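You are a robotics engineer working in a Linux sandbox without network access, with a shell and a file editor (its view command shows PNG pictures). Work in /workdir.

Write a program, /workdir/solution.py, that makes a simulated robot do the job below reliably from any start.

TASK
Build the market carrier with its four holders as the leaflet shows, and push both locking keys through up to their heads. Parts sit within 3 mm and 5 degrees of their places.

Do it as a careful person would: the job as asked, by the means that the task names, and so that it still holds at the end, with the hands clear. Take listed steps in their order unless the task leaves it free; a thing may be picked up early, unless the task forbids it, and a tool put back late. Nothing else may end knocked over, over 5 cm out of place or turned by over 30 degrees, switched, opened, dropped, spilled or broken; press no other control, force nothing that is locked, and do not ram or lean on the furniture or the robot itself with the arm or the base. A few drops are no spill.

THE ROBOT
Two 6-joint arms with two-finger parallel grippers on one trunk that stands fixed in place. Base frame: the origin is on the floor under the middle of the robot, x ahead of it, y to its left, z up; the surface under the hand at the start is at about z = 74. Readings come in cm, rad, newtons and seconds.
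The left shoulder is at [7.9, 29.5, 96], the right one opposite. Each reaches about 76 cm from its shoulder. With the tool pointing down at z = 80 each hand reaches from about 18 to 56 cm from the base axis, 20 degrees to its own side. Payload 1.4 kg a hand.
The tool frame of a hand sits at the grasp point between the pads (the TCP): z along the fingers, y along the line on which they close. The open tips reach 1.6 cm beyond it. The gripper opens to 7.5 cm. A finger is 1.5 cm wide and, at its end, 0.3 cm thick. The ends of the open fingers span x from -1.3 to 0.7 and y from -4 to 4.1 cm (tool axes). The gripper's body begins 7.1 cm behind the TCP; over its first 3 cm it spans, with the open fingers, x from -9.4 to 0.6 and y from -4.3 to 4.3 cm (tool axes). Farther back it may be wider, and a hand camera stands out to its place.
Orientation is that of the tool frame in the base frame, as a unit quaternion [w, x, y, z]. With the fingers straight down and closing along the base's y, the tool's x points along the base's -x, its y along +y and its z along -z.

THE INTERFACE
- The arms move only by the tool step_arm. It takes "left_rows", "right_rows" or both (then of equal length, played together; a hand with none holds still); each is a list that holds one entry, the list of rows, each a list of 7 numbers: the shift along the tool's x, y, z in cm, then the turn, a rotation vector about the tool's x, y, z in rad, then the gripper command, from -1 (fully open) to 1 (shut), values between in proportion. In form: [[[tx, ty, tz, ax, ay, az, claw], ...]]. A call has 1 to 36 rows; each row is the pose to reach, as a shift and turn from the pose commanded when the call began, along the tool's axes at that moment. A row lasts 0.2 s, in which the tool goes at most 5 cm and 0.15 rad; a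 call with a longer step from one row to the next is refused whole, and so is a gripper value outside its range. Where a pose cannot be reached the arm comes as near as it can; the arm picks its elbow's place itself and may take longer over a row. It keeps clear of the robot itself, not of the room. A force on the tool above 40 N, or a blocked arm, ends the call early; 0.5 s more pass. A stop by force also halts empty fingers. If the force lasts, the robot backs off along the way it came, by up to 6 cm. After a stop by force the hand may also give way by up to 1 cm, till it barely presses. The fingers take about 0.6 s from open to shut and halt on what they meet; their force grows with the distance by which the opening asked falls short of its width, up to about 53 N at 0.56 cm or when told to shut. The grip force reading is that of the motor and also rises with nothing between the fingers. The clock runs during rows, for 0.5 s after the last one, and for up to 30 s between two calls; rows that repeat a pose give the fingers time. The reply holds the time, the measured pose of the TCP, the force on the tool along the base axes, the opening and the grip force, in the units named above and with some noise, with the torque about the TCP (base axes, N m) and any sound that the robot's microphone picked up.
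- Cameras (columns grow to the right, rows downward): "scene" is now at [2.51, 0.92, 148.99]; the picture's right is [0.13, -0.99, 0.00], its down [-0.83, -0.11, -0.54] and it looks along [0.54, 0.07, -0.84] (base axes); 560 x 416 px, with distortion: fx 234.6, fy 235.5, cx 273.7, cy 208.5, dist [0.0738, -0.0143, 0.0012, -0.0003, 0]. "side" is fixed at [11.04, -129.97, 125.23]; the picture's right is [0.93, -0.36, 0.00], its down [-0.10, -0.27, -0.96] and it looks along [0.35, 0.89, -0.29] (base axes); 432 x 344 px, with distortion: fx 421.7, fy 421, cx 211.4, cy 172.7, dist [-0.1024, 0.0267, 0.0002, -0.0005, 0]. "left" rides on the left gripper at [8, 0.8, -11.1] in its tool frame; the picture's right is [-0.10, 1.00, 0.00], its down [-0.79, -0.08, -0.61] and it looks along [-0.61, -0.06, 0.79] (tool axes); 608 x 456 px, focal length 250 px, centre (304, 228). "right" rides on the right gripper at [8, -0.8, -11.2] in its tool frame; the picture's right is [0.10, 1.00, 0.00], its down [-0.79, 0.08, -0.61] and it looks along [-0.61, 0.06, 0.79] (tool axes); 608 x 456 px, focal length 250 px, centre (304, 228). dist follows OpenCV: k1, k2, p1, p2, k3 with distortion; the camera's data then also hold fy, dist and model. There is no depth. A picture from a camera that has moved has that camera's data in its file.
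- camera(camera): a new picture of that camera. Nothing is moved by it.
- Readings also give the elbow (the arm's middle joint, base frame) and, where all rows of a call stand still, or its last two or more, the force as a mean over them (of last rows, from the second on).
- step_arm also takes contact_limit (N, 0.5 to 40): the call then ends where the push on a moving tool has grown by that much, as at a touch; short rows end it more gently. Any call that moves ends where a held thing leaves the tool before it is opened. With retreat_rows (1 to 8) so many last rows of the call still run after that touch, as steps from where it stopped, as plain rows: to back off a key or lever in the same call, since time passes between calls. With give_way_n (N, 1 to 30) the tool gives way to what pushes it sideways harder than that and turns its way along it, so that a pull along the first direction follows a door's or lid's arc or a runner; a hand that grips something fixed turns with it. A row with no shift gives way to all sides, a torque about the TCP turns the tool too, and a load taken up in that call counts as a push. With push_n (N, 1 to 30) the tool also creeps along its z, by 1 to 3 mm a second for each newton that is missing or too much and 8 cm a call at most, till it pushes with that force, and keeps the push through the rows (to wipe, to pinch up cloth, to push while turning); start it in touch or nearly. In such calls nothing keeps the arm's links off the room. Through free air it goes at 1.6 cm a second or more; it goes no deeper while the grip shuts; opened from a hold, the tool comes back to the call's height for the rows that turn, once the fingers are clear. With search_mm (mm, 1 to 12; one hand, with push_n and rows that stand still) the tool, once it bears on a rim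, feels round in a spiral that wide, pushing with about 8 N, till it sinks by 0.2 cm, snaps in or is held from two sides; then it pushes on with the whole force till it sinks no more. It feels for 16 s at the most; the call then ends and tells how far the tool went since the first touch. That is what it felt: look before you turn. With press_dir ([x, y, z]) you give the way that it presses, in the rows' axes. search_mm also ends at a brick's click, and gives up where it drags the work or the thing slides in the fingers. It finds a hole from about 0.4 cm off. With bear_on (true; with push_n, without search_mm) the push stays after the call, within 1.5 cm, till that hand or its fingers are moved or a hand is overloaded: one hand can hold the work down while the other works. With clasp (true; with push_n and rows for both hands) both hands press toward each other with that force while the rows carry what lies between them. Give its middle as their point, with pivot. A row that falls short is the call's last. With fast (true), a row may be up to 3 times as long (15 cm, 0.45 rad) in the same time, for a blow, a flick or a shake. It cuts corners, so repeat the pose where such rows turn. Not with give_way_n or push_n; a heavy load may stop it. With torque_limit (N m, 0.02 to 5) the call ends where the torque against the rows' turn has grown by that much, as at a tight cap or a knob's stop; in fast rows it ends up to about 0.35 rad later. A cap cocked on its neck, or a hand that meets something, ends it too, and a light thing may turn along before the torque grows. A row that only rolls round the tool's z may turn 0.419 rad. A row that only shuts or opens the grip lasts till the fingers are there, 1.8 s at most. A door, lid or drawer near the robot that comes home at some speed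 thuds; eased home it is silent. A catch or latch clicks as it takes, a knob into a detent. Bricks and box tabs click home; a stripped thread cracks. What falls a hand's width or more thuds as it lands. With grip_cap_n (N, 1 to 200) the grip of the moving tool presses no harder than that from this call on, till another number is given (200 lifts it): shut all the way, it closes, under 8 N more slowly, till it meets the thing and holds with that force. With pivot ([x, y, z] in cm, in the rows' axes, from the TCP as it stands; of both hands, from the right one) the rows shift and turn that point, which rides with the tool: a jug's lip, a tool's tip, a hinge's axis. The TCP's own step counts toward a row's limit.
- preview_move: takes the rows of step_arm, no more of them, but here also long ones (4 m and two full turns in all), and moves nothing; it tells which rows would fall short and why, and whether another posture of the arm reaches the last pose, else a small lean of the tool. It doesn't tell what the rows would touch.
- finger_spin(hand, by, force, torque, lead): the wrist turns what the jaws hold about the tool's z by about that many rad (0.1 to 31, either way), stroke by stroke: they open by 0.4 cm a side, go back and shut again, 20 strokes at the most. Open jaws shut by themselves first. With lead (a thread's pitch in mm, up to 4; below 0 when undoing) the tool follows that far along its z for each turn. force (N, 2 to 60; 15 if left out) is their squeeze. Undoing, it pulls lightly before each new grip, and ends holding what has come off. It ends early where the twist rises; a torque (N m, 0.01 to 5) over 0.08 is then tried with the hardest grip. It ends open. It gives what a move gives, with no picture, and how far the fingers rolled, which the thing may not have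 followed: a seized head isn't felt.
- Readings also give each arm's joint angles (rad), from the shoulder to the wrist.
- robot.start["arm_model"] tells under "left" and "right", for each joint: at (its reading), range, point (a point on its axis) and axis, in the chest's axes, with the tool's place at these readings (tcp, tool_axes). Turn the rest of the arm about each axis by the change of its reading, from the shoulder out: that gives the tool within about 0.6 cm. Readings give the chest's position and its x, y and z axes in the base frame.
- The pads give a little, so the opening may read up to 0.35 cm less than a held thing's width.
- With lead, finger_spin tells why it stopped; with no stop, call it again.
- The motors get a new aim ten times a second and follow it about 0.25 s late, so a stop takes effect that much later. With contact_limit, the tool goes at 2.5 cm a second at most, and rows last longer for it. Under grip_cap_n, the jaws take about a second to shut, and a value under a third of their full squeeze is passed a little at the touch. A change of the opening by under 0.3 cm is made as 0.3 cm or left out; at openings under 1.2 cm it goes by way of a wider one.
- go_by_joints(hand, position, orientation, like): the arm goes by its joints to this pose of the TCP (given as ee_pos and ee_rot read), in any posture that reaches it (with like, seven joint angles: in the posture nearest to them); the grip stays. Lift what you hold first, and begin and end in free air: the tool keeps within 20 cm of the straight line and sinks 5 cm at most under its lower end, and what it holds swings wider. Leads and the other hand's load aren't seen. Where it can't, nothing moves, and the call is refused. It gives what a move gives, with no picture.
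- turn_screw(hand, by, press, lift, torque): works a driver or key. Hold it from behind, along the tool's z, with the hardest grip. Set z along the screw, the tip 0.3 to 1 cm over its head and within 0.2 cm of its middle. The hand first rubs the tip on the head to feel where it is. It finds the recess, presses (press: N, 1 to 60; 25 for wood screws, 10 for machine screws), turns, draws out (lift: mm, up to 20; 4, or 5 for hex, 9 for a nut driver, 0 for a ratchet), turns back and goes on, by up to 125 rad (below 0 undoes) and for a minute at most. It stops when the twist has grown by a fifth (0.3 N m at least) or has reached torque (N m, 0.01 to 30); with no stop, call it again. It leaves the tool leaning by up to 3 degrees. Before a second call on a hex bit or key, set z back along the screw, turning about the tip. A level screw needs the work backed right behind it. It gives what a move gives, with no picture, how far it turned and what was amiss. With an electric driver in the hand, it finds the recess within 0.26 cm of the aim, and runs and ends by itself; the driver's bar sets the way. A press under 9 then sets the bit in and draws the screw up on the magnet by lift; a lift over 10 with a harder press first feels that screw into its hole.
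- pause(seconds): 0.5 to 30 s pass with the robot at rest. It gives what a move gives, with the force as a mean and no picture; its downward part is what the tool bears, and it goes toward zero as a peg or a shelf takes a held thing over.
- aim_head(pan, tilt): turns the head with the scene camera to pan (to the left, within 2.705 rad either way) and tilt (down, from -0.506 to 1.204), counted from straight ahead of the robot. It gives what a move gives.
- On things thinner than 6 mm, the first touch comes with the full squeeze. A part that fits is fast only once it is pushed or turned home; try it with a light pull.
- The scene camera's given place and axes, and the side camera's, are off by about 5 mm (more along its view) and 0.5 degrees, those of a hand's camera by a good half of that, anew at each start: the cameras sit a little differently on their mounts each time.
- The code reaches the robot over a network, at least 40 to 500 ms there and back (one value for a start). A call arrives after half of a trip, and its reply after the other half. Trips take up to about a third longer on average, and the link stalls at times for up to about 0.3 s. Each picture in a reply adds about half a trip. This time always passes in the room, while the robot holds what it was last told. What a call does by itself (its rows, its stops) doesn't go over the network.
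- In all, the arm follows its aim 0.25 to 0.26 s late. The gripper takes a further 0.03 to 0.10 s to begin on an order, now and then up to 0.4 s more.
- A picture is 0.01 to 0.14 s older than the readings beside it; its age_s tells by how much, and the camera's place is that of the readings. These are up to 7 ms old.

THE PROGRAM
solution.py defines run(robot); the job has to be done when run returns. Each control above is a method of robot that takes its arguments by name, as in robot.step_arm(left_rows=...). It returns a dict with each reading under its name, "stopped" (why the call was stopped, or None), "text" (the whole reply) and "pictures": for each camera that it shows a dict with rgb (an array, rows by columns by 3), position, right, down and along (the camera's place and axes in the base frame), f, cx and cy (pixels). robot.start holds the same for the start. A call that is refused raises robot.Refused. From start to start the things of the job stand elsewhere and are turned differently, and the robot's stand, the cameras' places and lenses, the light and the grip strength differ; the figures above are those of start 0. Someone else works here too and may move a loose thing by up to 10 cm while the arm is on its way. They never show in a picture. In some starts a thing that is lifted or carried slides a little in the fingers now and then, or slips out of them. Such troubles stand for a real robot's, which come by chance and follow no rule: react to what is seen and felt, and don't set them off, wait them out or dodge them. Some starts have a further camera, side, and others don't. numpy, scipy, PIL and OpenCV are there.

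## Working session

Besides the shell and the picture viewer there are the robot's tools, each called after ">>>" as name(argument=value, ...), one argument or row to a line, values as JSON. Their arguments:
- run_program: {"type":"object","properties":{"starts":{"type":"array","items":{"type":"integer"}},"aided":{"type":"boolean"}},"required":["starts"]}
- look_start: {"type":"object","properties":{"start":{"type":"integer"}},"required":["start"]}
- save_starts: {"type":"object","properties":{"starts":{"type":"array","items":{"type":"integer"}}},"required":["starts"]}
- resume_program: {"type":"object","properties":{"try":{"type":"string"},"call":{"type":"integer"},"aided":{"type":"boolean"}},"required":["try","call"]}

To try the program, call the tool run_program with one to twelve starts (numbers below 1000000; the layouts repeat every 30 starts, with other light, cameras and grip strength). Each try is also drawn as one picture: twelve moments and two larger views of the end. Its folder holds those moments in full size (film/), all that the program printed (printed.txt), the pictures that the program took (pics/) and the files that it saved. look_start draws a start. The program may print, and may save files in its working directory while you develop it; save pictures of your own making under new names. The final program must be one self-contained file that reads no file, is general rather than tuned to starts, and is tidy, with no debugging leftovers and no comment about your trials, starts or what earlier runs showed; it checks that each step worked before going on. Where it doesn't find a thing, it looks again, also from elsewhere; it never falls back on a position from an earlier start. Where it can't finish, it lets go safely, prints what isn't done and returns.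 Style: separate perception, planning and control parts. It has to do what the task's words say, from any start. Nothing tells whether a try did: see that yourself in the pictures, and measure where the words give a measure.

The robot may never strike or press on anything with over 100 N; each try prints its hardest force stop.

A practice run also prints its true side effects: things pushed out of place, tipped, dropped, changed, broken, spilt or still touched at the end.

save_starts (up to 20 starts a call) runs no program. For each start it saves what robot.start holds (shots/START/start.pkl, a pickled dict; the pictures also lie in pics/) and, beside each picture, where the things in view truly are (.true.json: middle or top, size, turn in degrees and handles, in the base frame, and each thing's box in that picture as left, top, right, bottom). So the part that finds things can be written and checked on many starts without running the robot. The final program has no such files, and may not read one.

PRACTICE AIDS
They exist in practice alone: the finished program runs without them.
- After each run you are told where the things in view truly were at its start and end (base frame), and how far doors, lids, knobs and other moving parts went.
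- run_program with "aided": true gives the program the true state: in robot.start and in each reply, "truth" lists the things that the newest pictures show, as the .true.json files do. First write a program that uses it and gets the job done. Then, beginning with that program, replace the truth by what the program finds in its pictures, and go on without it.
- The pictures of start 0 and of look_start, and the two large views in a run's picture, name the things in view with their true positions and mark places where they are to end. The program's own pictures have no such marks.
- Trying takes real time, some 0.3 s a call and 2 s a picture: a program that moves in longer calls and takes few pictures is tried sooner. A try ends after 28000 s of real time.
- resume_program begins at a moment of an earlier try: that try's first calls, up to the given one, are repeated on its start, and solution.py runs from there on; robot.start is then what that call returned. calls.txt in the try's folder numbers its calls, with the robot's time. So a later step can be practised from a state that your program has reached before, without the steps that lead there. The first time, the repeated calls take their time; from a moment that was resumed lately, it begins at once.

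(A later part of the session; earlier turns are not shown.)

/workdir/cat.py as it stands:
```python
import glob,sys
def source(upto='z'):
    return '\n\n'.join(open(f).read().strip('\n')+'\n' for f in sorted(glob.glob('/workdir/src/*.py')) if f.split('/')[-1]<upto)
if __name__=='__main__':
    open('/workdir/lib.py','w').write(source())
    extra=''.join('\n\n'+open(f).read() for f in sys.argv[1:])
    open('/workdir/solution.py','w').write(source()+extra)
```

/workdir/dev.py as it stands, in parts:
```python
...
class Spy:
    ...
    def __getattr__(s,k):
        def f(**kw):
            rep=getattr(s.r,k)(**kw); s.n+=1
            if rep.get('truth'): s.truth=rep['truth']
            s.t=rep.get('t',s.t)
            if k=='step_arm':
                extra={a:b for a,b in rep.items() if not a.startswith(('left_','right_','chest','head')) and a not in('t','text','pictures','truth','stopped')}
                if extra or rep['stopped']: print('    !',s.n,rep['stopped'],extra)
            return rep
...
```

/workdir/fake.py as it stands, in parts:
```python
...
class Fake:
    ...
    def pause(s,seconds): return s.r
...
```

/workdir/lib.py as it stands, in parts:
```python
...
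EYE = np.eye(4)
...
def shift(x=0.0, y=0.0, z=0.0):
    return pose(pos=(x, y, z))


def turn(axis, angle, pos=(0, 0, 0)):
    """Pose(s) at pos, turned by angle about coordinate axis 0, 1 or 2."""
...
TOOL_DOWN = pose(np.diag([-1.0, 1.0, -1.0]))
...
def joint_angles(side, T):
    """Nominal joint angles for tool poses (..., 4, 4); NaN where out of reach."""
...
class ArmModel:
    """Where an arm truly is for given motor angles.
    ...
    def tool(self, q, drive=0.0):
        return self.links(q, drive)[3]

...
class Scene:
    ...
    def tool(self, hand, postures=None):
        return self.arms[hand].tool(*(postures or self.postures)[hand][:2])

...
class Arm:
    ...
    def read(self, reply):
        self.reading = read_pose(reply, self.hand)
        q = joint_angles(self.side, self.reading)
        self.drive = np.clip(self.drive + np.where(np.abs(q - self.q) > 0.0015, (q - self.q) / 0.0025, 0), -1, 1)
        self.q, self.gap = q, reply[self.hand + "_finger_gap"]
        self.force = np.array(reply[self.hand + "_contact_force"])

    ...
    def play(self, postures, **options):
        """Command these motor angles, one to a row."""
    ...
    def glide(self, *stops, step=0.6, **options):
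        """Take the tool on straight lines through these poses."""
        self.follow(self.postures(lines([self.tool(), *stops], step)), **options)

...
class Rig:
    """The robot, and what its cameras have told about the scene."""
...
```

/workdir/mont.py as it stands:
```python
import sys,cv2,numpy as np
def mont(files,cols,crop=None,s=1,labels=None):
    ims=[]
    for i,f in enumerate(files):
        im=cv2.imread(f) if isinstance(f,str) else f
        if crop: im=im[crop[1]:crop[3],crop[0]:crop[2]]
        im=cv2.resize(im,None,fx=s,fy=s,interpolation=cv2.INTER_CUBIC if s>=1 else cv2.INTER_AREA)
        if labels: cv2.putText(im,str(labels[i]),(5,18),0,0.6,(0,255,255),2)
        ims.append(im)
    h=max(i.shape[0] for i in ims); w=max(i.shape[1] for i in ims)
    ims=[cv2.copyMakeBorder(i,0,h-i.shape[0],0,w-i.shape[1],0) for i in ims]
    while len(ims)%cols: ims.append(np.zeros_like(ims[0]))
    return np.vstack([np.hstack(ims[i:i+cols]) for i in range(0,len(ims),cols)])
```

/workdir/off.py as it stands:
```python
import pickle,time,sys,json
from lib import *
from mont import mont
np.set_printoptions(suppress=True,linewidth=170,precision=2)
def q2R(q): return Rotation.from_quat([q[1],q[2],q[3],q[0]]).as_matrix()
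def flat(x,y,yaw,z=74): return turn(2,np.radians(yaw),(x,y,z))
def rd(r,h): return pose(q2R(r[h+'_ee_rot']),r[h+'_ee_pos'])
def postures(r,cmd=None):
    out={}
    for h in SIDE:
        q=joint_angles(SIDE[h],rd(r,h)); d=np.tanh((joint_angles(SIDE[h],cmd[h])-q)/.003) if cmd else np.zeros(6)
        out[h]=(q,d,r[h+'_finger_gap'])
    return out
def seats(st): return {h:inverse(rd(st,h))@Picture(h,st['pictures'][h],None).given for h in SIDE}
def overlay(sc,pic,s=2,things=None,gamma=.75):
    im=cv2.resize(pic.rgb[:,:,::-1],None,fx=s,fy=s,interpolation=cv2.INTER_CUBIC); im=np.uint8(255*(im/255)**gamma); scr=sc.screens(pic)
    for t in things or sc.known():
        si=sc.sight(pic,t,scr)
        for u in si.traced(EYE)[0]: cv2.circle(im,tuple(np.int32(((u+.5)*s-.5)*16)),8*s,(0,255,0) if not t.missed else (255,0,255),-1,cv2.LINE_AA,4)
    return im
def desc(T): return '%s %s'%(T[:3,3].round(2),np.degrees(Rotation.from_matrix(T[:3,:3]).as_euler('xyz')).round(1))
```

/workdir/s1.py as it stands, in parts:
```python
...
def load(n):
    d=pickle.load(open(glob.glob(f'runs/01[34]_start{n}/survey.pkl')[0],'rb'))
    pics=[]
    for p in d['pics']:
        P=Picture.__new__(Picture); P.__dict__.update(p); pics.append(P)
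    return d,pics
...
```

>>> run_program(
  starts=[12],
  aided=true,
)

```text
start 12: the program ran to its end; ended at 483 s after 313 calls; force stops 0; side effects: cr rail1 is still touched; picture: runs/015_start12/film.png
truly, at the start (base frame, cm): carrier floor middle [46.0, 5.8, 74.9], turned -90.0 degrees; long divider middle [43.4, -12.0, 77.4], turned 0.0 degrees; long divider middle [43.4, -16.2, 77.4], turned 0.0 degrees; long divider middle [43.4, -20.4, 77.4], turned 0.0 degrees; cross divider middle [43.5, -24.6, 77.0], turned 0.0 degrees; carrier upright middle [36.4, -37.9, 85.3], turned -81.0 degrees; locking key middle [27.1, 42.3, 74.9], turned 162.0 degrees; carrier upright middle [58.2, -38.4, 85.3], turned -146.0 degrees; locking key middle [23.0, -12.4, 74.9], turned -53.0 degrees; handle bar middle [30.6, 6.5, 74.8], turned -90.0 degrees; stall card middle [28.6, -18.4, 77.9], turned -90.0 degrees; seat block middle [31.2, 54.1, 75.6], turned 29.0 degrees; market holder middle [39.0, 40.9, 81.9], turned 6.0 degrees; seat block middle [23.9, 22.7, 75.6], turned -121.0 degrees; market holder middle [41.7, 29.1, 81.9], turned 0.0 degrees; seat block middle [49.1, 47.0, 75.6], turned 119.0 degrees
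truly, at the end (base frame, cm): carrier floor middle [46.0, 5.8, 74.9], turned -90.0 degrees; long divider middle [55.4, 5.8, 77.4], turned -90.0 degrees; long divider middle [46.3, 5.2, 79.2], turned 91.0 degrees; long divider middle [43.4, -20.4, 77.4], turned 0.0 degrees; cross divider middle [43.5, -24.6, 77.0], turned 0.0 degrees; carrier upright middle [36.4, -37.9, 85.3], turned -81.0 degrees; locking key middle [27.1, 42.3, 74.9], turned 162.0 degrees; carrier upright middle [58.2, -38.4, 85.3], turned -146.0 degrees; locking key middle [23.0, -12.4, 74.9], turned -53.0 degrees; handle bar middle [30.6, 6.5, 74.8], turned -90.0 degrees; stall card middle [28.6, -18.4, 77.9], turned -90.0 degrees; seat block middle [51.1, 0.2, 76.4], turned -90.0 degrees; market holder middle [39.0, 40.9, 81.9], turned 6.0 degrees; seat block middle [25.0, 30.0, 75.6], turned -121.0 degrees; market holder middle [41.7, 29.1, 81.9], turned 0.0 degrees; seat block middle [51.0, 11.4, 76.4], turned 90.0 degrees
967, -1.047]}
    ! 292 None {"right joints allow a turn about the tool's z of": [3.142, -1.047]}
    ! 293 None {"right joints allow a turn about the tool's z of": [3.142, -1.047]}
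    ! 294 None {"right joints allow a turn about the tool's z of": [3.142, -1.047]}
    ! 295 None {"right joints allow a turn about the tool's z of": [2.967, -1.047]}
    ! 296 None {"right joints allow a turn about the tool's z of": [2.967, -1.047]}
    settle 1.65    o43 67/77 fl 252/275 #297 [ -3.1  -3.2  20.8 mm  -9.9   4.3   0.5 d] doubt [0.5 0.1 0.4 0.1 0.3 0.1] F [-4.4 -3.8  0.7] lag [  2  24 -15   4   4  10]
    ! 298 None {"right joints allow a turn about the tool's z of": [3.142, -1.047]}
    glided #298 [  5.0  -3.4   8.5 mm  -0.8  -1.3   0.3 d] doubt [0.9 0.8 0.9 0.2 0.3 0.1] F [ 1.5  0.7 -1.5] lag [ -3 -13 -18  21   1 -12]
    ! 299 None {"right joints allow a turn about the tool's z of": [3.142, -1.047]}
    ! 300 None {"right joints allow a turn about the tool's z of": [3.142, -1.047]}
    pressed #300 [  4.7  -4.3   8.6 mm  -0.8  -1.2   0.6 d] doubt [0.9 0.8 0.9 0.2 0.3 0.1] F [ 0.   1.4 -2. ] lag [ -2 -18  -8  12   0  -4]
    o44 55/64 fl 205/241 #301 [  5.5  -3.5   7.7 mm  -0.8  -1.5   0.5 d] doubt [0.5 0.2 0.4 0.1 0.3 0.1] F [ 0.   1.4 -2. ] lag [ -2 -18  -8  12   0  -4]
    ! 302 None {"right joints allow a turn about the tool's z of": [3.142, -1.047]}
    ! 303 None {"right joints allow a turn about the tool's z of": [2.967, -1.047]}
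    o45 57/77 fl 269/296 #304 [ -1.7   1.6  42.1 mm   0.3   0.3  -0.1 d] doubt [0.5 0.2 0.4 0.1 0.3 0.1] F [-0.1  0.  -2.6] lag [  2 -24 -37  24  11  10]
    ! 305 None {"right joints allow a turn about the tool's z of": [0.175, -1.047]}
    ! 306 None {"right joints allow a turn about the tool's z of": [0.175, -1.047]}
    ! 307 None {"right joints allow a turn about the tool's z of": [0.175, -1.047]}
    ! 308 None {"right joints allow a turn about the tool's z of": [0.175, -1.047]}
    ! 309 None {"right joints allow a turn about the tool's z of": [0.175, -1.047]}
    ! 310 None {"right joints allow a turn about the tool's z of": [0.175, -1.047]}
    ! 311 None {"right joints allow a turn about the tool's z of": [0.175, -1.047]}
    ! 312 None {"right joints allow a turn about the tool's z of": [0.175, -1.047]}
    settle 2.25    o46 64/76 fl 228/272 #313 [ -3.5   1.9  17.3 mm  10.2   3.1  -0.3 d] doubt [0.5 0.1 0.4 0.1 0.3 0.1] F [-8.3 -4.4 -0.1] lag [ -4  19 -21   9   6 -17]
TROUBLE a pose is out of the right arm's reach
```

```bash
cd /workdir && sed -i "s/if not a.startswith(('left_','right_','chest','head'))/if not a.startswith(('left_','right_','chest','head')) and 'allow a turn' not in a/" dev.py && grep -v "allow a turn" runs/015_start12/printed.txt | cut -c1-175 | sed 's/doubt \[[^]]*\]//' | head -75
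```

```text
missing []
PICK #37 t97 seat block [29.9 53.9 77. ] left c1.57 w4.4 [-0.   0.   2.4] z [ 0.4  0.2 -0.9]
    held [ -0.0   0.2  -0.8 mm   0.0   0.2   0.0 d] gap 4.3 o2 84/100 fl -
  INSERT [-5.6 -5.   0.8] z [ 0.  -0.5 -0.9]
    o3 80/105 fl 336/362 #48 [  0.6   2.1  31.1 mm  -0.1  -0.2   0.3 d]  F [-6.   3.2 -0.3] lag [ -6  28 -24  16 -16   3]
    settle 0.79    o4 86/104 fl 151/347 #57 [  1.1   4.8  17.5 mm   6.2  -6.7   0.0 d]  F [-8.8  6.   0.4] lag [ 5 19 -2 -3  6 -5]
    settle 0.88    o5 88/104 fl 154/343 #65 [  0.8   3.0  17.2 mm   5.7  -7.2  -0.1 d]  F [-8.2  4.5 -0.2] lag [  5  25 -12   2 -12  -4]
    settle 1.86    o6 87/103 fl 150/340 #73 [  0.2   2.4  15.7 mm   5.6  -7.5   0.2 d]  F [ 2.1 -1.2  0.2] lag [  4  18  -5   2 -12   7]
    settle 2.37    o7 85/103 fl 159/340 #81 [  1.6   4.6  14.5 mm   6.1  -8.1   0.2 d]  F [-4.1  2.1  1.1] lag [  6  33 -33  10 -13   9]
    glided #82 [ -2.4   1.6   1.1 mm   0.3   0.6  -0.1 d]  F [ 6.4 -5.4 -0.9] lag [-12 -30   7 -18   0 -15]
    pressed #84 [ -2.2   2.3   0.9 mm   0.3   0.6  -0.2 d]  F [-0.8 -0.8  0.2] lag [-12 -27   0 -14   0 -14]
    o8 90/98 fl 293/314 #85 [  0.3  -0.4   1.0 mm   0.1   1.1   0.0 d]  F [-0.8 -0.8  0.2] lag [-12 -27   0 -14   0 -14]
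    END True o9  fl 349/375 #89 [  0.1  -0.1   0.0 mm   0.0  -0.1  -0.1 d]  F [ 6.2 -3.5 -0.9] lag [ -7 -30   9  14 -16  -8]
    truth [51.1, 0.2, 76.4] -90.0 0 [74.8, 78.0]
PICK #89 t182 seat block [48.3 47.3 76.9] left c1.07 w4.4 [0.  0.  2.1] z [ 0.  0. -1.]
    held [  0.9   0.1  -2.2 mm   0.4   0.5  -0.0 d] gap 4.32 o11 101/108 fl -
  INSERT [ 5.6 -5.   0.8] z [-0.  0. -1.]
    o12 91/107 fl 369/413 #101 [  1.7   3.3  28.8 mm   0.6   0.5   0.0 d]  F [-7.   4.  -0.2] lag [  9  22 -12   4 -10   8]
    settle 0.63    o13 99/105 fl 322/362 #110 [  2.1  -2.5  15.4 mm  -7.1  -5.6  -0.4 d]  F [ 2.9 -2.1 -2.9] lag [  6 -31   2   0  16  -8]
    settle 1.91    o14 100/107 fl 318/360 #118 [  1.8  -3.7  18.3 mm  -7.4  -5.3  -0.4 d]  F [ 5.9 -4.4 -1.7] lag [  7 -39  17  -2  17  -7]
    settle 1.00    o15 101/107 fl 325/363 #126 [  2.3  -2.2  15.4 mm  -7.5  -5.4  -0.8 d]  F [ 3.4 -1.4 -2.6] lag [ 10 -38   4 -13  13  -2]
    settle 1.19    o16 101/106 fl 317/359 #134 [  2.6  -3.0  16.9 mm  -8.2  -5.6  -0.8 d]  F [ 3.7 -1.3 -1.3] lag [  7 -31  13  -1 -10  -6]
    glided #135 [  1.6  -0.4  -0.1 mm  -0.1  -0.1  -0.2 d]  F [-6.9  3.2  0.6] lag [ -5  31 -25  23 -15  -4]
    pressed #137 [  1.7  -0.8  -0.2 mm   0.2  -0.3  -0.0 d]  F [-4.3  3.3  1.6] lag [ -4  19  -3   7 -14  -6]
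    o17 99/106 fl 334/363 #138 [ -0.0   0.2   0.1 mm   0.1  -0.2  -0.3 d]  F [-4.3  3.3  1.6] lag [ -4  19  -3   7 -14  -6]
    END True o18  fl 342/377 #142 [ -0.2   0.1   0.2 mm   0.0  -0.1  -0.3 d]  F [ 2.  -1.3 -2.3] lag [  6 -33  -9   7   1  -1]
    truth [51.0, 11.4, 76.4] 90.0 0 [74.8, 78.0]
PICK #142 t252 seat block [23.  22.4 76.9] left c1.40 w4.4 [0.  0.  2.1] z [-0. -0. -1.]
TROUBLE the seat block isn't where it was
PICK #144 t261 seat block [23.  22.4 76.9] left c1.33 w4.4 [0.  0.  2.1] z [-0. -0. -1.]
TROUBLE the seat block isn't where it was
PICK #146 t262 long divider [ 43.5 -12.1  79.1] left c0.80 w0.8 [-1.6  0.   3.7] z [ 0.7 -0.  -0.7]
    held [ -0.9  -0.1   0.7 mm   0.3  -1.6  -0.9 d] gap 0.68 o22 49/60 fl 192/216
  INSERT [ 0.  -9.4  1. ] z [ 0.  -0.7 -0.7]
    o23 46/58 fl 256/278 #165 [ -2.1   2.1  47.3 mm   0.2  -0.4  -0.2 d]  F [-8.   2.   0.5] lag [ -5  27 -17  16 -22 -16]
    settle 1.59    o24 49/57 fl 217/230 #174 [  4.9  -2.9  17.0 mm -10.5  -3.5   0.1 d]  F [ 6.2 -1.1 -1.9] lag [  4 -36   8 -17 -20   8]
    settle 1.18    o25 52/60 fl 220/230 #182 [  3.1  -1.2  17.8 mm -10.5  -3.3   0.2 d]  F [ 3.1 -0.6 -2.3] lag [  8 -33   5 -10   8 -12]
    glided #183 [ -1.0  -1.0   0.8 mm  -0.1  -0.0   0.0 d]  F [-7.7  0.6  0.8] lag [ -7  23 -12  12 -15 -12]
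    pressed #185 [ -1.1  -1.4  -0.1 mm   0.3   0.4  -0.2 d]  F [-7.8  1.5 -0.1] lag [-3 10  8 -4 -2 -8]
    o26 26/31 fl 133/141 #186 [ -2.3   0.6  -0.1 mm   0.5   0.1  -0.2 d]  F [-7.8  1.5 -0.1] lag [-3 10  8 -4 -2 -8]
    END True o27  fl 246/259 #190 [  0.1  -0.0  -0.2 mm  -0.2   0.2  -0.1 d]  F [-0.4 -0.9 -2.8] lag [ -6 -40   0  -1 -14  -5]
    truth [55.4, 5.8, 77.4] -90.0 0 [75.0, 79.8]
PICK #190 t326 long divider [ 40.5 -16.3  79.3] right c0.69 w0.8 [-1.6  0.   3.7] z [ 0.5  0.  -0.9]
    held [ -0.2  -0.0   0.8 mm  -0.3  -0.9   0.4 d] gap 0.66 o29 63/78 fl 233/281
  INSERT [ 0. -0.  1.] z [-0.   0.5 -0.9]
    o30 56/76 fl 274/300 #208 [ -3.6  -0.6  43.2 mm  -0.0   0.3  -0.2 d]  F [-6.2 -3.9 -0.7] lag [  5  26 -26  15 -17 -11]
    settle 1.74    o31 60/76 fl 241/267 #217 [  3.4   3.6  17.4 mm  10.6  -3.5   0.5 d]  F [-3.   0.2 -0.1] lag [ -4  21 -22   8 -16 -11]
    settle 3.02    o32 62/77 fl 228/252 #225 [  2.6   2.7  14.2 mm  10.7  -3.2   0.1 d]  F [-6.2 -3.1  0.4] lag [ -4  20 -11   3 -17 -13]
    settle 1.80    o33 64/78 fl 238/263 #233 [  3.0   2.1  16.1 mm  10.8  -3.2   0.4 d]  F [-7.8 -4.1  0.7] lag [ -4  22 -14   7 -16  -8]
    settle 0.94    o34 62/77 fl 232/261 #241 [  3.2   3.8  17.9 mm  10.5  -3.7   0.5 d]  F [ 8.4  4.7 -1. ] lag [ -3 -39  16 -15 -15  -8]
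    glided #242 [  3.8  -4.9   8.4 mm  -0.4  -1.7  -0.2 d]  F [ 7.   4.5 -0.4] lag [ 11 -16  12  23  28  10]
    pressed #244 [  3.7  -4.3   8.1 mm  -0.4  -1.5  -0.3 d]  F [2.4 0.  0.5] lag [  9 -16  10  22  24   8]
    o35 48/58 fl 214/247 #245 [  3.9  -4.3   7.7 mm  -0.3  -1.8  -0.6 d]  F [2.4 0.  0.5] lag [  9 -16  10  22  24   8]
    o36 60/77 fl 275/300 #248 [ -1.1   0.0  41.2 mm   0.2   0.0   0.1 d]  F [ 1.5  1.3 -2. ] lag [  5 -30 -25  19  11 -11]
    settle 2.34    o37 60/77 fl 211/233 #257 [  3.8  -2.4  18.0 mm -10.6  -3.3  -0.3 d]  F [ 5.7  3.2 -1.9] lag [  6 -30   0  -9   7 -15]
    glided #258 [  0.2   0.3   4.1 mm  -0.2  -0.1   0.4 d]  F [-7.6 -4.1  2.2] lag [ -5  36 -20   4 -12  -7]
    pressed #260 [  0.3   0.7   3.8 mm   0.1   0.1   0.3 d]  F [-6.6 -3.9  2.6] lag [ -5  29  -7  -8 -11  -9]
    o38 70/78 fl 221/269 #261 [  0.6   0.4   4.5 mm   0.1  -0.2   0.3 d]  F [-6.6 -3.9  2.6] lag [ -5  29  -7  -8 -11  -9]
    o39 60/77 fl 276/302 #264 [ -1.2   2.0  39.3 mm   0.6   0.3  -0.1 d]  F [ 0.2  0.2 -2.9] lag [  1 -36 -18  10  12  15]
    settle 1.95    o40 64/77 fl 238/276 #273 [ -4.5   0.6  15.2 mm  -9.9   3.5   0.1 d]  F [ 4.3  2.5 -2.5] lag [  4 -36   5 -20  11  14]
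    settle 1.15    o41 70/80 fl 253/276 #281 [ -3.6  -2.8  19.7 mm -10.3   3.8  -0.2 d]  F [-5.3 -3.8  0.5] lag [  1  25 -22  14  -8 -15]
    settle 0.91    o42 67/78 fl 245/269 #289 [ -2.4  -1.6  19.0 mm  -9.8   3.7   0.4 d]  F [-4.8 -3.6 -0.2] lag [  3  25 -24   9  -9 -15]
    settle 1.65    o43 67/77 fl 252/275 #297 [ -3.1  -3.2  20.8 mm  -9.9   4.3   0.5 d]  F [-4.4 -3.8  0.7] lag [  2  24 -15   4   4  10]
    glided #298 [  5.0  -3.4   8.5 mm  -0.8  -1.3   0.3 d]  F [ 1.5  0.7 -1.5] lag [ -3 -13 -18  21   1 -12]
    pressed #300 [  4.7  -4.3   8.6 mm  -0.8  -1.2   0.6 d]  F [ 0.   1.4 -2. ] lag [ -2 -18  -8  12   0  -4]
    o44 55/64 fl 205/241 #301 [  5.5  -3.5   7.7 mm  -0.8  -1.5   0.5 d]  F [ 0.   1.4 -2. ] lag [ -2 -18  -8  12   0  -4]
    o45 57/77 fl 269/296 #304 [ -1.7   1.6  42.1 mm   0.3   0.3  -0.1 d]  F [-0.1  0.  -2.6] lag [  2 -24 -37  24  11  10]
    settle 2.25    o46 64/76 fl 228/272 #313 [ -3.5   1.9  17.3 mm  10.2   3.1  -0.3 d]  F [-8.3 -4.4 -0.1] lag [ -4  19 -21   9   6 -17]
TROUBLE a pose is out of the right arm's reach
```

```bash
cd /workdir && cat > l1.py <<'EOF'
from off import *
L=pickle.load(open(sys.argv[1]+'/log.pkl','rb')); a,b=int(sys.argv[2]),int(sys.argv[3]); prev=None
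f=lambda v:' '.join('%5.1f'%x for x in v*1e3)
for e in L:
    n,h,c,q,w,F,g,name=e
    if prev is not None and a<=n<=b and prev[1]==h: print('%3d dc %s | dq %s | lag %s'%(n,f(c-prev[2]),f(q-prev[3]),f(c-q)))
    prev=e
EOF
python3 l1.py runs/015_start12 103 125
```

```text
103 dc   0.0 -56.3   7.8   0.0   9.2   0.0 | dq   0.9  -6.3  18.4  -6.9  13.8   2.1 | lag   5.9 -30.9  -0.1  -2.9  14.4   4.7
104 dc   0.8  -9.0  -0.0  -2.6   0.0 -14.7 | dq   0.1  -2.1   3.3  -1.4  -0.1  -2.7 | lag   6.6 -37.8  -3.4  -4.0  14.5  -7.3
105 dc   0.7  -8.7  -0.0  -4.0   0.0   0.0 | dq   0.0  -8.7  -4.9   0.8   1.2   0.1 | lag   7.3 -37.8   1.5  -8.9  13.3  -7.4
106 dc   1.3   0.0   4.1  -4.6   0.0   0.0 | dq   0.2  -2.5   0.1  -1.5  -0.9  -0.1 | lag   8.3 -35.3   5.5 -12.1  14.2  -7.3
107 dc   0.7   0.0   8.4  -7.0   0.0   0.0 | dq   2.6  -2.5   8.3 -16.0  -0.3  -1.3 | lag   6.5 -32.8   5.5  -3.1  14.5  -6.0
108 dc   0.0  -2.1  10.5  -0.0   4.3   0.0 | dq   0.1  -2.8  11.9  -1.2   1.9   0.8 | lag   6.4 -32.1   4.1  -1.9  16.8  -6.8
109 dc   0.0   0.0   0.0  -0.0   2.8  -0.7 | dq   0.5  -0.7   1.7  -1.8   3.9   0.2 | lag   5.9 -31.4   2.3  -0.0  15.7  -7.6
111 dc   0.0  -3.0   2.2  -0.0   0.0  -0.6 | dq  -0.2  -0.4   0.4   0.0  -0.0  -0.2 | lag   6.1 -34.0   4.2  -0.1  15.7  -8.0
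112 dc   0.0  -2.6   1.7  -0.0   0.0   0.0 | dq   0.1  -0.4   0.7  -0.3   0.0   0.1 | lag   5.9 -36.2   5.2   0.3  15.7  -8.1
113 dc   0.0  -2.4   1.4  -0.0   0.0   0.0 | dq  -0.3   1.3  -3.7   2.4  -0.0  -0.3 | lag   6.2 -39.9  10.3  -2.1  15.7  -7.9
114 dc   0.0  -2.1   1.6   0.0   0.0   0.0 | dq  -0.1  -2.7   3.5  -2.8  -0.5  -0.3 | lag   6.4 -39.2   8.4   0.6  16.2  -7.6
115 dc   0.0  -1.2   2.0  -0.0   0.0   0.0 | dq   0.0   0.2   0.1  -0.3   0.0   0.0 | lag   6.4 -40.6  10.3   0.9  16.2  -7.6
116 dc   0.0  -1.5   2.2  -0.0   0.0   0.0 | dq   0.0   0.0   0.0   0.0   0.0   0.0 | lag   6.4 -42.1  12.5   0.9  16.2  -7.6
117 dc  -0.0  -1.5   2.2  -0.0   0.0   0.0 | dq  -0.4  -4.3  -2.3   2.6  -1.0  -0.7 | lag   6.7 -39.2  16.9  -1.7  17.2  -6.8
119 dc   0.7   0.0   8.0  -4.4   0.0  -0.8 | dq   0.8  -2.6  11.9   1.2   0.5   1.9 | lag   6.5 -36.6  13.1  -7.4  16.7  -9.6
120 dc  -0.0   0.0   1.8 -10.8   0.0  -3.4 | dq   0.4  -3.5  12.7 -18.5   1.9  -4.9 | lag   6.1 -33.1   2.2   0.3  14.8  -8.0
121 dc   0.0  -1.8   0.0  -2.9   0.0  18.8 | dq  -0.0   2.4  -5.0   4.6   2.5   4.3 | lag   6.1 -37.3   7.1  -7.1  12.3   6.5
122 dc   1.2  -0.0   0.0  -3.7   0.0   0.0 | dq  -0.3   0.0   0.3  -0.1   0.1   2.6 | lag   7.7 -37.4   6.9 -10.7  12.1   4.0
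123 dc   1.6   0.0   0.0  -3.9   0.0 -15.7 | dq   0.6  -2.2   4.0  -4.7   1.4  -4.0 | lag   8.6 -35.2   2.8  -9.9  10.7  -7.7
124 dc   1.6  -1.1  -0.0  -2.3   0.0   0.0 | dq   1.4   0.7  -1.4   0.9  -0.1   0.0 | lag   8.8 -37.0   4.2 -13.1  10.8  -7.7
125 dc   0.0  -1.1   0.0  -2.0   0.0   0.0 | dq  -1.2  -0.3   0.1  -2.1  -2.7  -5.6 | lag  10.0 -37.9   4.2 -13.1  13.5  -2.1
```

```bash
cd /workdir && cat > m3.py <<'EOF'
def run(robot):
    spy=Spy(robot); rig=Rig(spy); arm=rig.arms['left']; out=[]
    last={}
    f0=rig.note
    def note(reply=None):
        if reply is not None: last.update(reply)
        f0(reply)
    rig.note=note
    def rec(tag): out.append((tag,arm.command,arm.q,np.array(last['left_joint angles']),arm.force,np.array(last['left_moment']),last['t']))
    arm.opening=0
    T=shift(30,12,86)@TOOL_DOWN
    arm.glide(shift(30,12,96)@TOOL_DOWN,T,step=1.5); rec('start')
    for j in (3,2,1,0,4):
        for d in [3]*9+[-3]*22:
            c=arm.command; c[j]+=d*1e-3*(1.5 if j==1 else 1); arm.play([c]*2); rec('j%d'%j)
        for _ in range(2):
            rig.note(spy.pause(seconds=1)); rec('pause')
        arm.glide(shift(z=2)@T,T)
    for tilt in (0,0.7):
        T=shift(21 if tilt==0 else 38,8 if tilt==0 else 20,77.2)@turn(2,0 if tilt==0 else -1.0)@turn(1,-tilt)@TOOL_DOWN
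        T[:3,3]=(24,3,77.2)
        arm.glide(shift(z=8)@T,T); rec('above')
        for k in range(16):
            c=joint_angles(1,shift(z=-0.3)@arm.aim); arm.play([c]*3); rec('press')
        arm.glide(shift(z=8)@T)
        break
    pickle.dump(out,open('out.pkl','wb'))
EOF
python3 cat.py dev.py m3.py && python3 -c "
import json
for t in json.load(open('shots/12/pics/000_scene.true.json'))['things']: print(t['name'],t['centre'],end='; ')" | cut -c1-10
```

```text
carrier fl
```

>>> run_program(
  starts=[12],
  aided=true,
)

```text
start 12: the program crashed; ended at 199 s after 172 calls; force stops 0; side effects: none; picture: runs/016_start12/film.png
truly, at the start (base frame, cm): carrier floor middle [46.0, 5.8, 74.9], turned -90.0 degrees; long divider middle [43.4, -12.0, 77.4], turned 0.0 degrees; long divider middle [43.4, -16.2, 77.4], turned 0.0 degrees; long divider middle [43.4, -20.4, 77.4], turned 0.0 degrees; cross divider middle [43.5, -24.6, 77.0], turned 0.0 degrees; carrier upright middle [36.4, -37.9, 85.3], turned -81.0 degrees; locking key middle [27.1, 42.3, 74.9], turned 162.0 degrees; carrier upright middle [58.2, -38.4, 85.3], turned -146.0 degrees; locking key middle [23.0, -12.4, 74.9], turned -53.0 degrees; handle bar middle [30.6, 6.5, 74.8], turned -90.0 degrees; stall card middle [28.6, -18.4, 77.9], turned -90.0 degrees; seat block middle [31.2, 54.1, 75.6], turned 29.0 degrees; market holder middle [39.0, 40.9, 81.9], turned 6.0 degrees; seat block middle [23.9, 22.7, 75.6], turned -121.0 degrees; market holder middle [41.7, 29.1, 81.9], turned 0.0 degrees; seat block middle [49.1, 47.0, 75.6], turned 119.0 degrees
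truly, at the end (base frame, cm): carrier floor middle [46.0, 5.8, 74.9], turned -90.0 degrees; long divider middle [43.4, -12.0, 77.4], turned 0.0 degrees; long divider middle [43.4, -16.2, 77.4], turned 0.0 degrees; long divider middle [43.4, -20.4, 77.4], turned 0.0 degrees; cross divider middle [43.5, -24.6, 77.0], turned 0.0 degrees; carrier upright middle [36.4, -37.9, 85.3], turned -81.0 degrees; locking key middle [27.1, 42.3, 74.9], turned 162.0 degrees; carrier upright middle [58.2, -38.4, 85.3], turned -146.0 degrees; locking key middle [23.0, -12.4, 74.9], turned -53.0 degrees; handle bar middle [30.6, 6.5, 74.8], turned -90.0 degrees; stall card middle [28.6, -18.4, 77.9], turned -90.0 degrees; seat block middle [31.2, 54.1, 75.6], turned 29.0 degrees; market holder middle [39.0, 40.9, 81.9], turned 6.0 degrees; seat block middle [23.9, 22.7, 75.6], turned -121.0 degrees; market holder middle [41.7, 29.1, 81.9], turned 0.0 degrees; seat block middle [49.1, 47.0, 75.6], turned 119.0 degrees
    ! 172 None {'left hand out of reach, approached as far as the arm can': 'row 9 (row 9: the arm would meet the other arm; short by 0.5 cm and 0.0 rad)'}
Traceback (most recent call last):
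  File "solution.py", line 2162, in run
    arm.glide(shift(z=8)@T,T); rec('above')
    ~~~~~~~~~^^^^^^^^^^^^^^^^
  File "solution.py", line 1793, in glide
    self.follow(self.postures(lines([self.tool(), *stops], step)), **options)
    ~~~~~~~~~~~^^^^^^^^^^^^^^^^^^^^^^^^^^^^^^^^^^^^^^^^^^^^^^^^^^^^^^^^^^^^^^
  File "solution.py", line 1777, in follow
    self.play(np.vstack([commands, commands[-1:]]), **options)
    ~~~~~~~~~^^^^^^^^^^^^^^^^^^^^^^^^^^^^^^^^^^^^^^^^^^^^^^^^^
  File "solution.py", line 2108, in g
    r=f(s,*a,**k)
  File "solution.py", line 1760, in play
    raise Trouble(f"the {self.hand} arm was stopped: {reply['stopped'] or 'out of reach'}")
<run_path>.Trouble: the left arm was stopped: out of reach
```

```bash
cd /workdir && sed -i "s/spy=Spy(robot); rig=Rig(spy); arm=rig.arms\['left'\]; out=\[\]/spy=Spy(robot); x=Explorer(spy); rig=x.rig; arm=rig.arms['left']; out=[]; r=rig.arms['right']; r.follow(np.linspace(r.q,r.q-(0,.4,0,0,0,0),9)[1:]); r.follow(np.linspace(r.q,PARKED,20))/" m3.py && python3 cat.py dev.py m3.py
```

```text
(no output)
```

>>> run_program(
  starts=[12],
  aided=true,
)

```text
start 12: the program crashed; ended at 218 s after 179 calls; force stops 0; side effects: none; picture: runs/017_start12/film.png
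truly, at the start (base frame, cm): carrier floor middle [46.0, 5.8, 74.9], turned -90.0 degrees; long divider middle [43.4, -12.0, 77.4], turned 0.0 degrees; long divider middle [43.4, -16.2, 77.4], turned 0.0 degrees; long divider middle [43.4, -20.4, 77.4], turned 0.0 degrees; cross divider middle [43.5, -24.6, 77.0], turned 0.0 degrees; carrier upright middle [36.4, -37.9, 85.3], turned -81.0 degrees; locking key middle [27.1, 42.3, 74.9], turned 162.0 degrees; carrier upright middle [58.2, -38.4, 85.3], turned -146.0 degrees; locking key middle [23.0, -12.4, 74.9], turned -53.0 degrees; handle bar middle [30.6, 6.5, 74.8], turned -90.0 degrees; stall card middle [28.6, -18.4, 77.9], turned -90.0 degrees; seat block middle [31.2, 54.1, 75.6], turned 29.0 degrees; market holder middle [39.0, 40.9, 81.9], turned 6.0 degrees; seat block middle [23.9, 22.7, 75.6], turned -121.0 degrees; market holder middle [41.7, 29.1, 81.9], turned 0.0 degrees; seat block middle [49.1, 47.0, 75.6], turned 119.0 degrees
truly, at the end (base frame, cm): carrier floor middle [46.0, 5.8, 74.9], turned -90.0 degrees; long divider middle [43.4, -12.0, 77.4], turned 0.0 degrees; long divider middle [43.4, -16.2, 77.4], turned 0.0 degrees; long divider middle [43.4, -20.4, 77.4], turned 0.0 degrees; cross divider middle [43.5, -24.6, 77.0], turned 0.0 degrees; carrier upright middle [36.4, -37.9, 85.3], turned -81.0 degrees; locking key middle [27.1, 42.3, 74.9], turned 162.0 degrees; carrier upright middle [58.2, -38.4, 85.3], turned -146.0 degrees; locking key middle [23.0, -12.4, 74.9], turned -53.0 degrees; handle bar middle [30.6, 6.5, 74.8], turned -90.0 degrees; stall card middle [28.6, -18.4, 77.9], turned -90.0 degrees; seat block middle [31.2, 54.1, 75.6], turned 29.0 degrees; market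 holder middle [39.0, 40.9, 81.9], turned 6.0 degrees; seat block middle [23.9, 22.7, 75.6], turned -121.0 degrees; market holder middle [41.7, 29.1, 81.9], turned 0.0 degrees; seat block middle [49.1, 47.0, 75.6], turned 119.0 degrees
    ! 179 None {'left hand out of reach, approached as far as the arm can': "row 1 (row 1: the arm would meet the robot's body; short by 0.3 cm and 0.0 rad)"}
Traceback (most recent call last):
  File "solution.py", line 2164, in run
    c=joint_angles(1,shift(z=-0.3)@arm.aim); arm.play([c]*3); rec('press')
                                             ~~~~~~~~^^^^^^^
  File "solution.py", line 2108, in g
    r=f(s,*a,**k)
  File "solution.py", line 1760, in play
    raise Trouble(f"the {self.hand} arm was stopped: {reply['stopped'] or 'out of reach'}")
<run_path>.Trouble: the left arm was stopped: out of reach
```

```bash
cd /workdir && cat > l2.py <<'EOF'
from off import *
O=pickle.load(open(sys.argv[1]+'/out.pkl','rb'))
C=np.array([o[1] for o in O]);Q=np.array([o[2] for o in O]);JA=np.array([o[3] for o in O])[:,[0,1,3,4,5,6]];tags=np.array([o[0] for o in O])
print('ik-read',((Q-JA)*1e3).mean(0).round(1),((Q-JA)*1e3).std(0).round(1))
for j in (3,2,1,0,4):
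    k=np.flatnonzero(tags=='j%d'%j); k=np.r_[k,k[-1]+1,k[-1]+2]; z=k[0]-1 if j==3 else k[0]
    print('J%d cmd'%(j+1),((C[k,j]-C[z,j])*1e3).round().astype(int).tolist(),'lag0 %.0f'%((C[z,j]-Q[z,j])*1e3))
    for i in range(6):
        d=(Q[k,i]-Q[z,i])*1e3
        if i==j or np.ptp(d)>4: print('   q%d '%(i+1),d.round().astype(int).tolist())
k=np.flatnonzero(tags=='press'); m=ArmModel('left',EYE); m.errors[:]=0
for i in k: print((m.tool(C[i])[:3,3]-m.tool(C[k[0]-1])[:3,3]).round(2),(m.tool(Q[i])[:3,3]-m.tool(C[k[0]-1])[:3,3]).round(2),((C[i]-Q[i])*1e3).round().astype(int),O[i][4],O[i][5])
EOF
python3 l2.py runs/017_start12
```

```text
Traceback (most recent call last):
  File "/workdir/l2.py", line 2, in <module>
    O=pickle.load(open(sys.argv[1]+'/out.pkl','rb'))
                  ~~~~^^^^^^^^^^^^^^^^^^^^^^^^^^^^^
FileNotFoundError: [Errno 2] No such file or directory: 'runs/017_start12/out.pkl'
```

```bash
cd /workdir && python3 - <<'EOF'
s=open('m3.py').read()
a=s.index('    for tilt in')
s=s[:a]+'''    try:
        T=shift(43,6.5,78.8)@turn(2,-0.5)@TOOL_DOWN
        arm.glide(shift(z=8)@T,T); rec('above')
        for k in range(14):
            c=joint_angles(1,shift(z=-0.35)@arm.aim); arm.play([c]*3); rec('press')
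        for k in range(8):
            c=joint_angles(1,shift(0.4,0,0)@arm.aim); arm.play([c]*3); rec('press')
        arm.glide(shift(z=8)@T)
    finally: pickle.dump(out,open('out.pkl','wb'))
'''
open('m3.py','w').write(s)
EOF
python3 cat.py dev.py m3.py
```

```text
(no output)
```

>>> run_program(
  starts=[12],
  aided=true,
)

```text
start 12: the program ran to its end; ended at 245 s after 198 calls; force stops 0; side effects: none; picture: runs/018_start12/film.png
truly, at the start (base frame, cm): carrier floor middle [46.0, 5.8, 74.9], turned -90.0 degrees; long divider middle [43.4, -12.0, 77.4], turned 0.0 degrees; long divider middle [43.4, -16.2, 77.4], turned 0.0 degrees; long divider middle [43.4, -20.4, 77.4], turned 0.0 degrees; cross divider middle [43.5, -24.6, 77.0], turned 0.0 degrees; carrier upright middle [36.4, -37.9, 85.3], turned -81.0 degrees; locking key middle [27.1, 42.3, 74.9], turned 162.0 degrees; carrier upright middle [58.2, -38.4, 85.3], turned -146.0 degrees; locking key middle [23.0, -12.4, 74.9], turned -53.0 degrees; handle bar middle [30.6, 6.5, 74.8], turned -90.0 degrees; stall card middle [28.6, -18.4, 77.9], turned -90.0 degrees; seat block middle [31.2, 54.1, 75.6], turned 29.0 degrees; market holder middle [39.0, 40.9, 81.9], turned 6.0 degrees; seat block middle [23.9, 22.7, 75.6], turned -121.0 degrees; market holder middle [41.7, 29.1, 81.9], turned 0.0 degrees; seat block middle [49.1, 47.0, 75.6], turned 119.0 degrees
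truly, at the end (base frame, cm): carrier floor middle [46.0, 5.8, 74.9], turned -90.0 degrees; long divider middle [43.4, -12.0, 77.4], turned 0.0 degrees; long divider middle [43.4, -16.2, 77.4], turned 0.0 degrees; long divider middle [43.4, -20.4, 77.4], turned 0.0 degrees; cross divider middle [43.5, -24.6, 77.0], turned 0.0 degrees; carrier upright middle [36.4, -37.9, 85.3], turned -81.0 degrees; locking key middle [27.1, 42.3, 74.9], turned 162.0 degrees; carrier upright middle [58.2, -38.4, 85.3], turned -146.0 degrees; locking key middle [23.0, -12.4, 74.9], turned -53.0 degrees; handle bar middle [30.6, 6.5, 74.8], turned -90.0 degrees; stall card middle [28.6, -18.4, 77.9], turned -90.0 degrees; seat block middle [31.2, 54.1, 75.6], turned 29.0 degrees; market holder middle [39.0, 40.9, 81.9], turned 6.0 degrees; seat block middle [23.9, 22.7, 75.6], turned -121.0 degrees; market holder middle [41.7, 29.1, 81.9], turned 0.0 degrees; seat block middle [49.1, 47.0, 75.6], turned 119.0 degrees
```

```bash
cd /workdir && python3 l2.py runs/018_start12 | sed 's/, / /g'
```

```text
ik-read [-0.1 -0.5 -0.3  0.7 -0.2 -0.1] [0.8 1.1 1.4 1.2 0.9 1. ]
J4 cmd [3 6 9 12 15 18 21 24 27 24 21 18 15 12 9 6 3 0 -3 -6 -9 -12 -15 -18 -21 -24 -27 -30 -33 -36 -39 -39 -39] lag0 -13
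   q2  [0 1 1 1 4 3 3 3 4 4 2 3 3 8 7 6 7 6 8 8 6 7 8 8 8 12 10 10 10 10 11 11 11]
   q3  [0 6 6 6 5 6 6 8 7 7 9 8 9 7 7 8 6 7 6 6 8 8 6 6 7 6 7 7 7 7 6 6 6]
   q4  [-3 -2 -2 -2 3 1 2 2 4 4 3 2 2 3 1 0 -3 -4 -3 -3 -10 -12 -23 -23 -24 -25 -36 -36 -35 -42 -42 -42 -42]
   q5  [-1 0 0 0 -3 -2 -2 -1 -2 -2 -1 -1 -1 -2 -2 -1 -2 -1 -2 -2 1 1 1 1 1 2 0 0 2 2 2 2 2]
J3 cmd [0 3 6 9 12 15 18 21 24 21 18 15 12 9 6 3 0 -3 -6 -9 -12 -15 -18 -21 -24 -27 -30 -33 -36 -39 -42 -42 -42] lag0 9
   q2  [0 4 3 1 6 5 6 7 6 5 5 6 6 6 6 7 6 6 8 7 6 8 7 7 6 8 8 8 7 7 7 7 7]
   q3  [0 -1 3 14 14 14 20 24 27 28 29 28 29 27 28 23 22 23 18 15 13 4 -1 -1 -3 -5 -12 -20 -18 -19 -22 -22 -22]
   q4  [0 2 0 -2 0 -2 -1 -3 -4 -6 -6 -4 -5 -4 -4 -3 -5 -5 -3 -5 -6 -4 -3 -3 -6 -3 -4 -2 -4 -5 -6 -6 -6]
   q6  [0 -1 0 -2 0 -2 -2 -2 -3 -2 -3 -4 -4 -4 -2 -5 -3 -3 -1 -3 -3 -2 -5 -5 -4 -2 -1 -3 -3 -5 -3 -3 -3]
J2 cmd [0 5 9 14 18 23 27 32 36 32 27 23 18 14 9 5 0 -4 -9 -13 -18 -22 -27 -31 -36 -40 -45 -49 -54 -58 -63 -63 -63] lag0 23
   q1  [0 2 1 -1 -2 -2 0 0 0 0 2 1 0 1 -1 -1 3 0 -1 1 -1 -1 1 0 -1 0 -2 -2 0 0 -1 -1 -1]
   q2  [0 9 11 16 25 31 32 35 40 39 40 38 39 39 38 37 39 38 38 37 34 24 23 17 16 10 1 0 -9 -19 -19 -19 -19]
   q3  [0 0 2 4 3 4 2 6 5 6 4 5 4 5 4 5 1 2 3 1 1 3 2 0 0 1 -2 -2 -1 1 0 0 0]
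   q4  [0 1 -2 -4 -3 -3 -2 -6 -5 -6 -4 -6 -4 -4 -4 -4 -2 -3 -3 -2 -1 -3 -2 -2 -1 -1 0 0 -1 -2 -1 -1 -1]
   q5  [0 1 1 -1 -2 -3 -2 -1 -1 -2 0 0 -2 -2 0 0 1 0 0 1 0 1 2 0 0 1 1 1 2 1 1 1 1]
   q6  [0 4 3 3 2 2 2 4 3 7 6 5 4 5 5 5 5 7 5 6 5 5 5 4 5 6 4 4 4 6 5 5 5]
J1 cmd [0 3 6 9 12 15 18 21 24 21 18 15 12 9 6 3 0 -3 -6 -9 -12 -15 -18 -21 -24 -27 -30 -33 -36 -39 -42 -42 -42] lag0 8
   q1  [0 2 3 8 11 12 14 19 21 21 20 19 19 17 15 15 13 11 8 3 2 -4 -5 -4 -6 -8 -10 -18 -22 -23 -23 -24 -24]
   q2  [0 2 2 3 3 1 3 4 3 3 3 3 3 3 3 3 2 2 2 2 3 3 3 4 4 4 3 4 4 4 3 3 3]
   q3  [0 1 2 0 0 5 3 1 2 3 3 4 4 4 3 4 4 4 5 5 4 7 6 5 5 6 6 6 5 6 6 7 7]
   q4  [0 -1 -3 -3 -2 -4 -3 -1 -2 -2 -2 -3 -3 -3 -3 -3 -3 -3 -4 -3 -2 -4 -3 -3 -3 -4 -5 -4 -3 -3 -5 -5 -5]
   q6  [0 0 -1 0 1 0 0 1 -1 -1 -6 -5 -5 -7 -7 -7 -5 -7 -6 -7 -8 -6 -7 -6 -6 -6 -6 -6 -6 -7 -7 -8 -8]
J5 cmd [0 3 6 9 12 15 18 21 24 21 18 15 12 9 6 3 0 -3 -6 -9 -12 -15 -18 -21 -24 -27 -30 -33 -36 -39 -42 -42 -42] lag0 10
   q1  [0 -1 0 -1 -1 -1 0 0 0 0 0 0 0 -1 -1 0 0 0 0 0 0 1 1 1 1 1 2 3 2 2 2 2 2]
   q2  [0 0 2 3 3 2 2 2 2 2 2 2 1 7 9 7 7 7 6 6 9 9 7 6 7 7 7 8 8 8 8 8 8]
   q3  [0 2 0 -1 -1 2 1 2 2 2 2 2 3 4 2 3 4 4 4 4 1 1 4 5 4 4 5 4 4 4 4 4 4]
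   q4  [0 -2 -2 -1 -1 -4 -4 -4 -4 -4 -4 -4 -5 -5 -4 -5 -6 -6 -6 -6 -4 -4 -7 -7 -7 -7 -8 -6 -6 -7 -7 -7 -7]
   q5  [0 0 12 12 12 12 22 22 22 22 22 22 22 20 19 20 18 18 18 18 13 13 7 7 0 0 -5 -6 -13 -13 -13 -13 -13]
[-0.    0.   -0.35] [ 0.38 -0.13  0.9 ] [ -2  35  -9   2 -11  -6] [-0.2  0.5  1.3] [0.03 0.   0.03]
[-0.   0.  -0.7] [ 0.36 -0.1   0.42] [ -2  26   0  -6 -13  -8] [-1.7  0.2  1.7] [0.04 0.01 0.02]
[-0.    0.   -1.05] [ 0.4  -0.14  0.26] [ -2  33  -3  -4 -12  -8] [-2.4  1.   1.3] [0.05 0.02 0.06]
[-0.   0.  -1.4] [ 0.59 -0.24 -0.04] [ -1  31   2  -2 -12  -8] [ 0.8 -0.2  2.6] [0.03 0.05 0.05]
[-0.    0.   -1.75] [ 0.61 -0.27 -0.07] [ -2  36   7 -12 -12  -7] [ 0.8 -0.6  3. ] [0.03 0.06 0.02]
[-0.   0.  -2.1] [ 0.58 -0.28 -0.11] [ -2  45   2 -14 -11  -7] [-0.8  1.1  3.9] [-0.02  0.02  0.03]
[-0.    0.   -2.45] [ 0.59 -0.29 -0.14] [ -2  51   5 -22 -11  -7] [-0.7  1.3  5.9] [0.05 0.02 0.08]
[-0.   0.  -2.8] [ 0.59 -0.29 -0.16] [ -2  57   7 -30 -11  -7] [-1.5  1.   5.7] [0.04 0.07 0.05]
[-0.    0.   -3.15] [ 0.63 -0.3  -0.17] [ -2  62  11 -40 -11  -6] [-1.8  2.3  8.4] [0.02 0.06 0.05]
[-0.   0.  -3.5] [ 0.65 -0.27 -0.2 ] [ -1  68  12 -47 -11  -6] [-0.6  0.6  8.9] [0.05 0.06 0.04]
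[-0.    0.   -3.85] [ 0.62 -0.28 -0.23] [ -2  76  11 -53 -11  -6] [-2.1  3.1 10.3] [0.02 0.05 0.06]
[-0.   0.  -4.2] [ 0.61 -0.29 -0.27] [ -2  83  12 -60 -11  -7] [-2.8  1.8 12.1] [0.02 0.09 0.04]
[-0.    0.   -4.55] [ 0.6  -0.29 -0.3 ] [ -2  90  11 -67 -11  -7] [-2.9  3.3 13.6] [0.01 0.07 0.04]
[-0.   0.  -4.9] [ 0.6  -0.29 -0.33] [ -2  97  11 -74 -11  -7] [-3.6  3.  13.6] [-0.06  0.04  0.07]
[ 0.4  0.  -4.9] [ 0.7  -0.2  -0.38] [ -4  93  12 -84 -13 -11] [-4.9  3.3 14.1] [ 0.04 -0.04  0.04]
[ 0.8  0.  -4.9] [ 0.73 -0.15 -0.36] [ -7  94   6 -92 -11 -13] [-5.3  3.1 14.8] [ 0.05 -0.02  0.08]
[ 1.2  0.  -4.9] [ 0.84 -0.08 -0.38] [  -9   92    7 -103  -11  -11] [-5.6  3.6 14.2] [0.03 0.   0.07]
[ 1.6  0.  -4.9] [ 1.01  0.01 -0.4 ] [  -9   90    6 -110  -10  -12] [-7.4  4.2 14.1] [ 0.01 -0.02  0.06]
[ 2.   0.  -4.9] [ 1.16  0.08 -0.4 ] [ -11   91    0 -114  -10  -11] [-6.9  3.9 14. ] [0.05 0.01 0.06]
[ 2.4  0.  -4.9] [ 1.32  0.13 -0.42] [ -12   86    5 -125   -8  -14] [-7.3  4.1 13.8] [0.04 0.03 0.04]
[ 2.8  0.  -4.9] [ 1.44  0.25 -0.41] [ -12   92  -10 -124   -6  -14] [-7.8  3.4 12.9] [ 0.04 -0.02  0.07]
[ 3.2  0.  -4.9] [ 1.66  0.33 -0.42] [ -11   86   -1 -139   -5  -13] [-8.4  4.2 13.6] [0.03 0.02 0.05]
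```

```bash
cd /workdir && python3 -c "
from mont import *
cv2.imwrite('v/a.png',mont(['runs/015_start12/o038.jpg'],1,crop=(150,0,1216,620),s=1))"; python3 l1.py runs/015_start12 257 262
```

```text
258 dc -47.1 246.4 -348.6 348.8 -98.3  -8.9 | dq -36.3 180.5 -328.4 336.2 -79.3 -16.8 | lag  -5.3  36.0 -19.7   3.5 -11.7  -6.6
259 dc   0.4  32.3  18.8  30.8  25.0  -0.1 | dq   0.3   6.6  -8.5  10.3  -0.5   0.2 | lag  -5.1  61.7   7.6  24.1  13.8  -6.9
260 dc  -0.4 -32.3 -18.8 -30.8 -25.0   0.1 | dq  -0.2   0.1  -4.1   1.5  -0.3   1.7 | lag  -5.3  29.3  -7.1  -8.3 -10.9  -8.6
262 dc   5.3 -28.3   1.2   5.5   8.7   8.6 | dq   0.7  -2.2   1.6  -1.2  -0.5  -1.8 | lag  -0.7   3.2  -7.5  -1.5  -1.8   1.8
```

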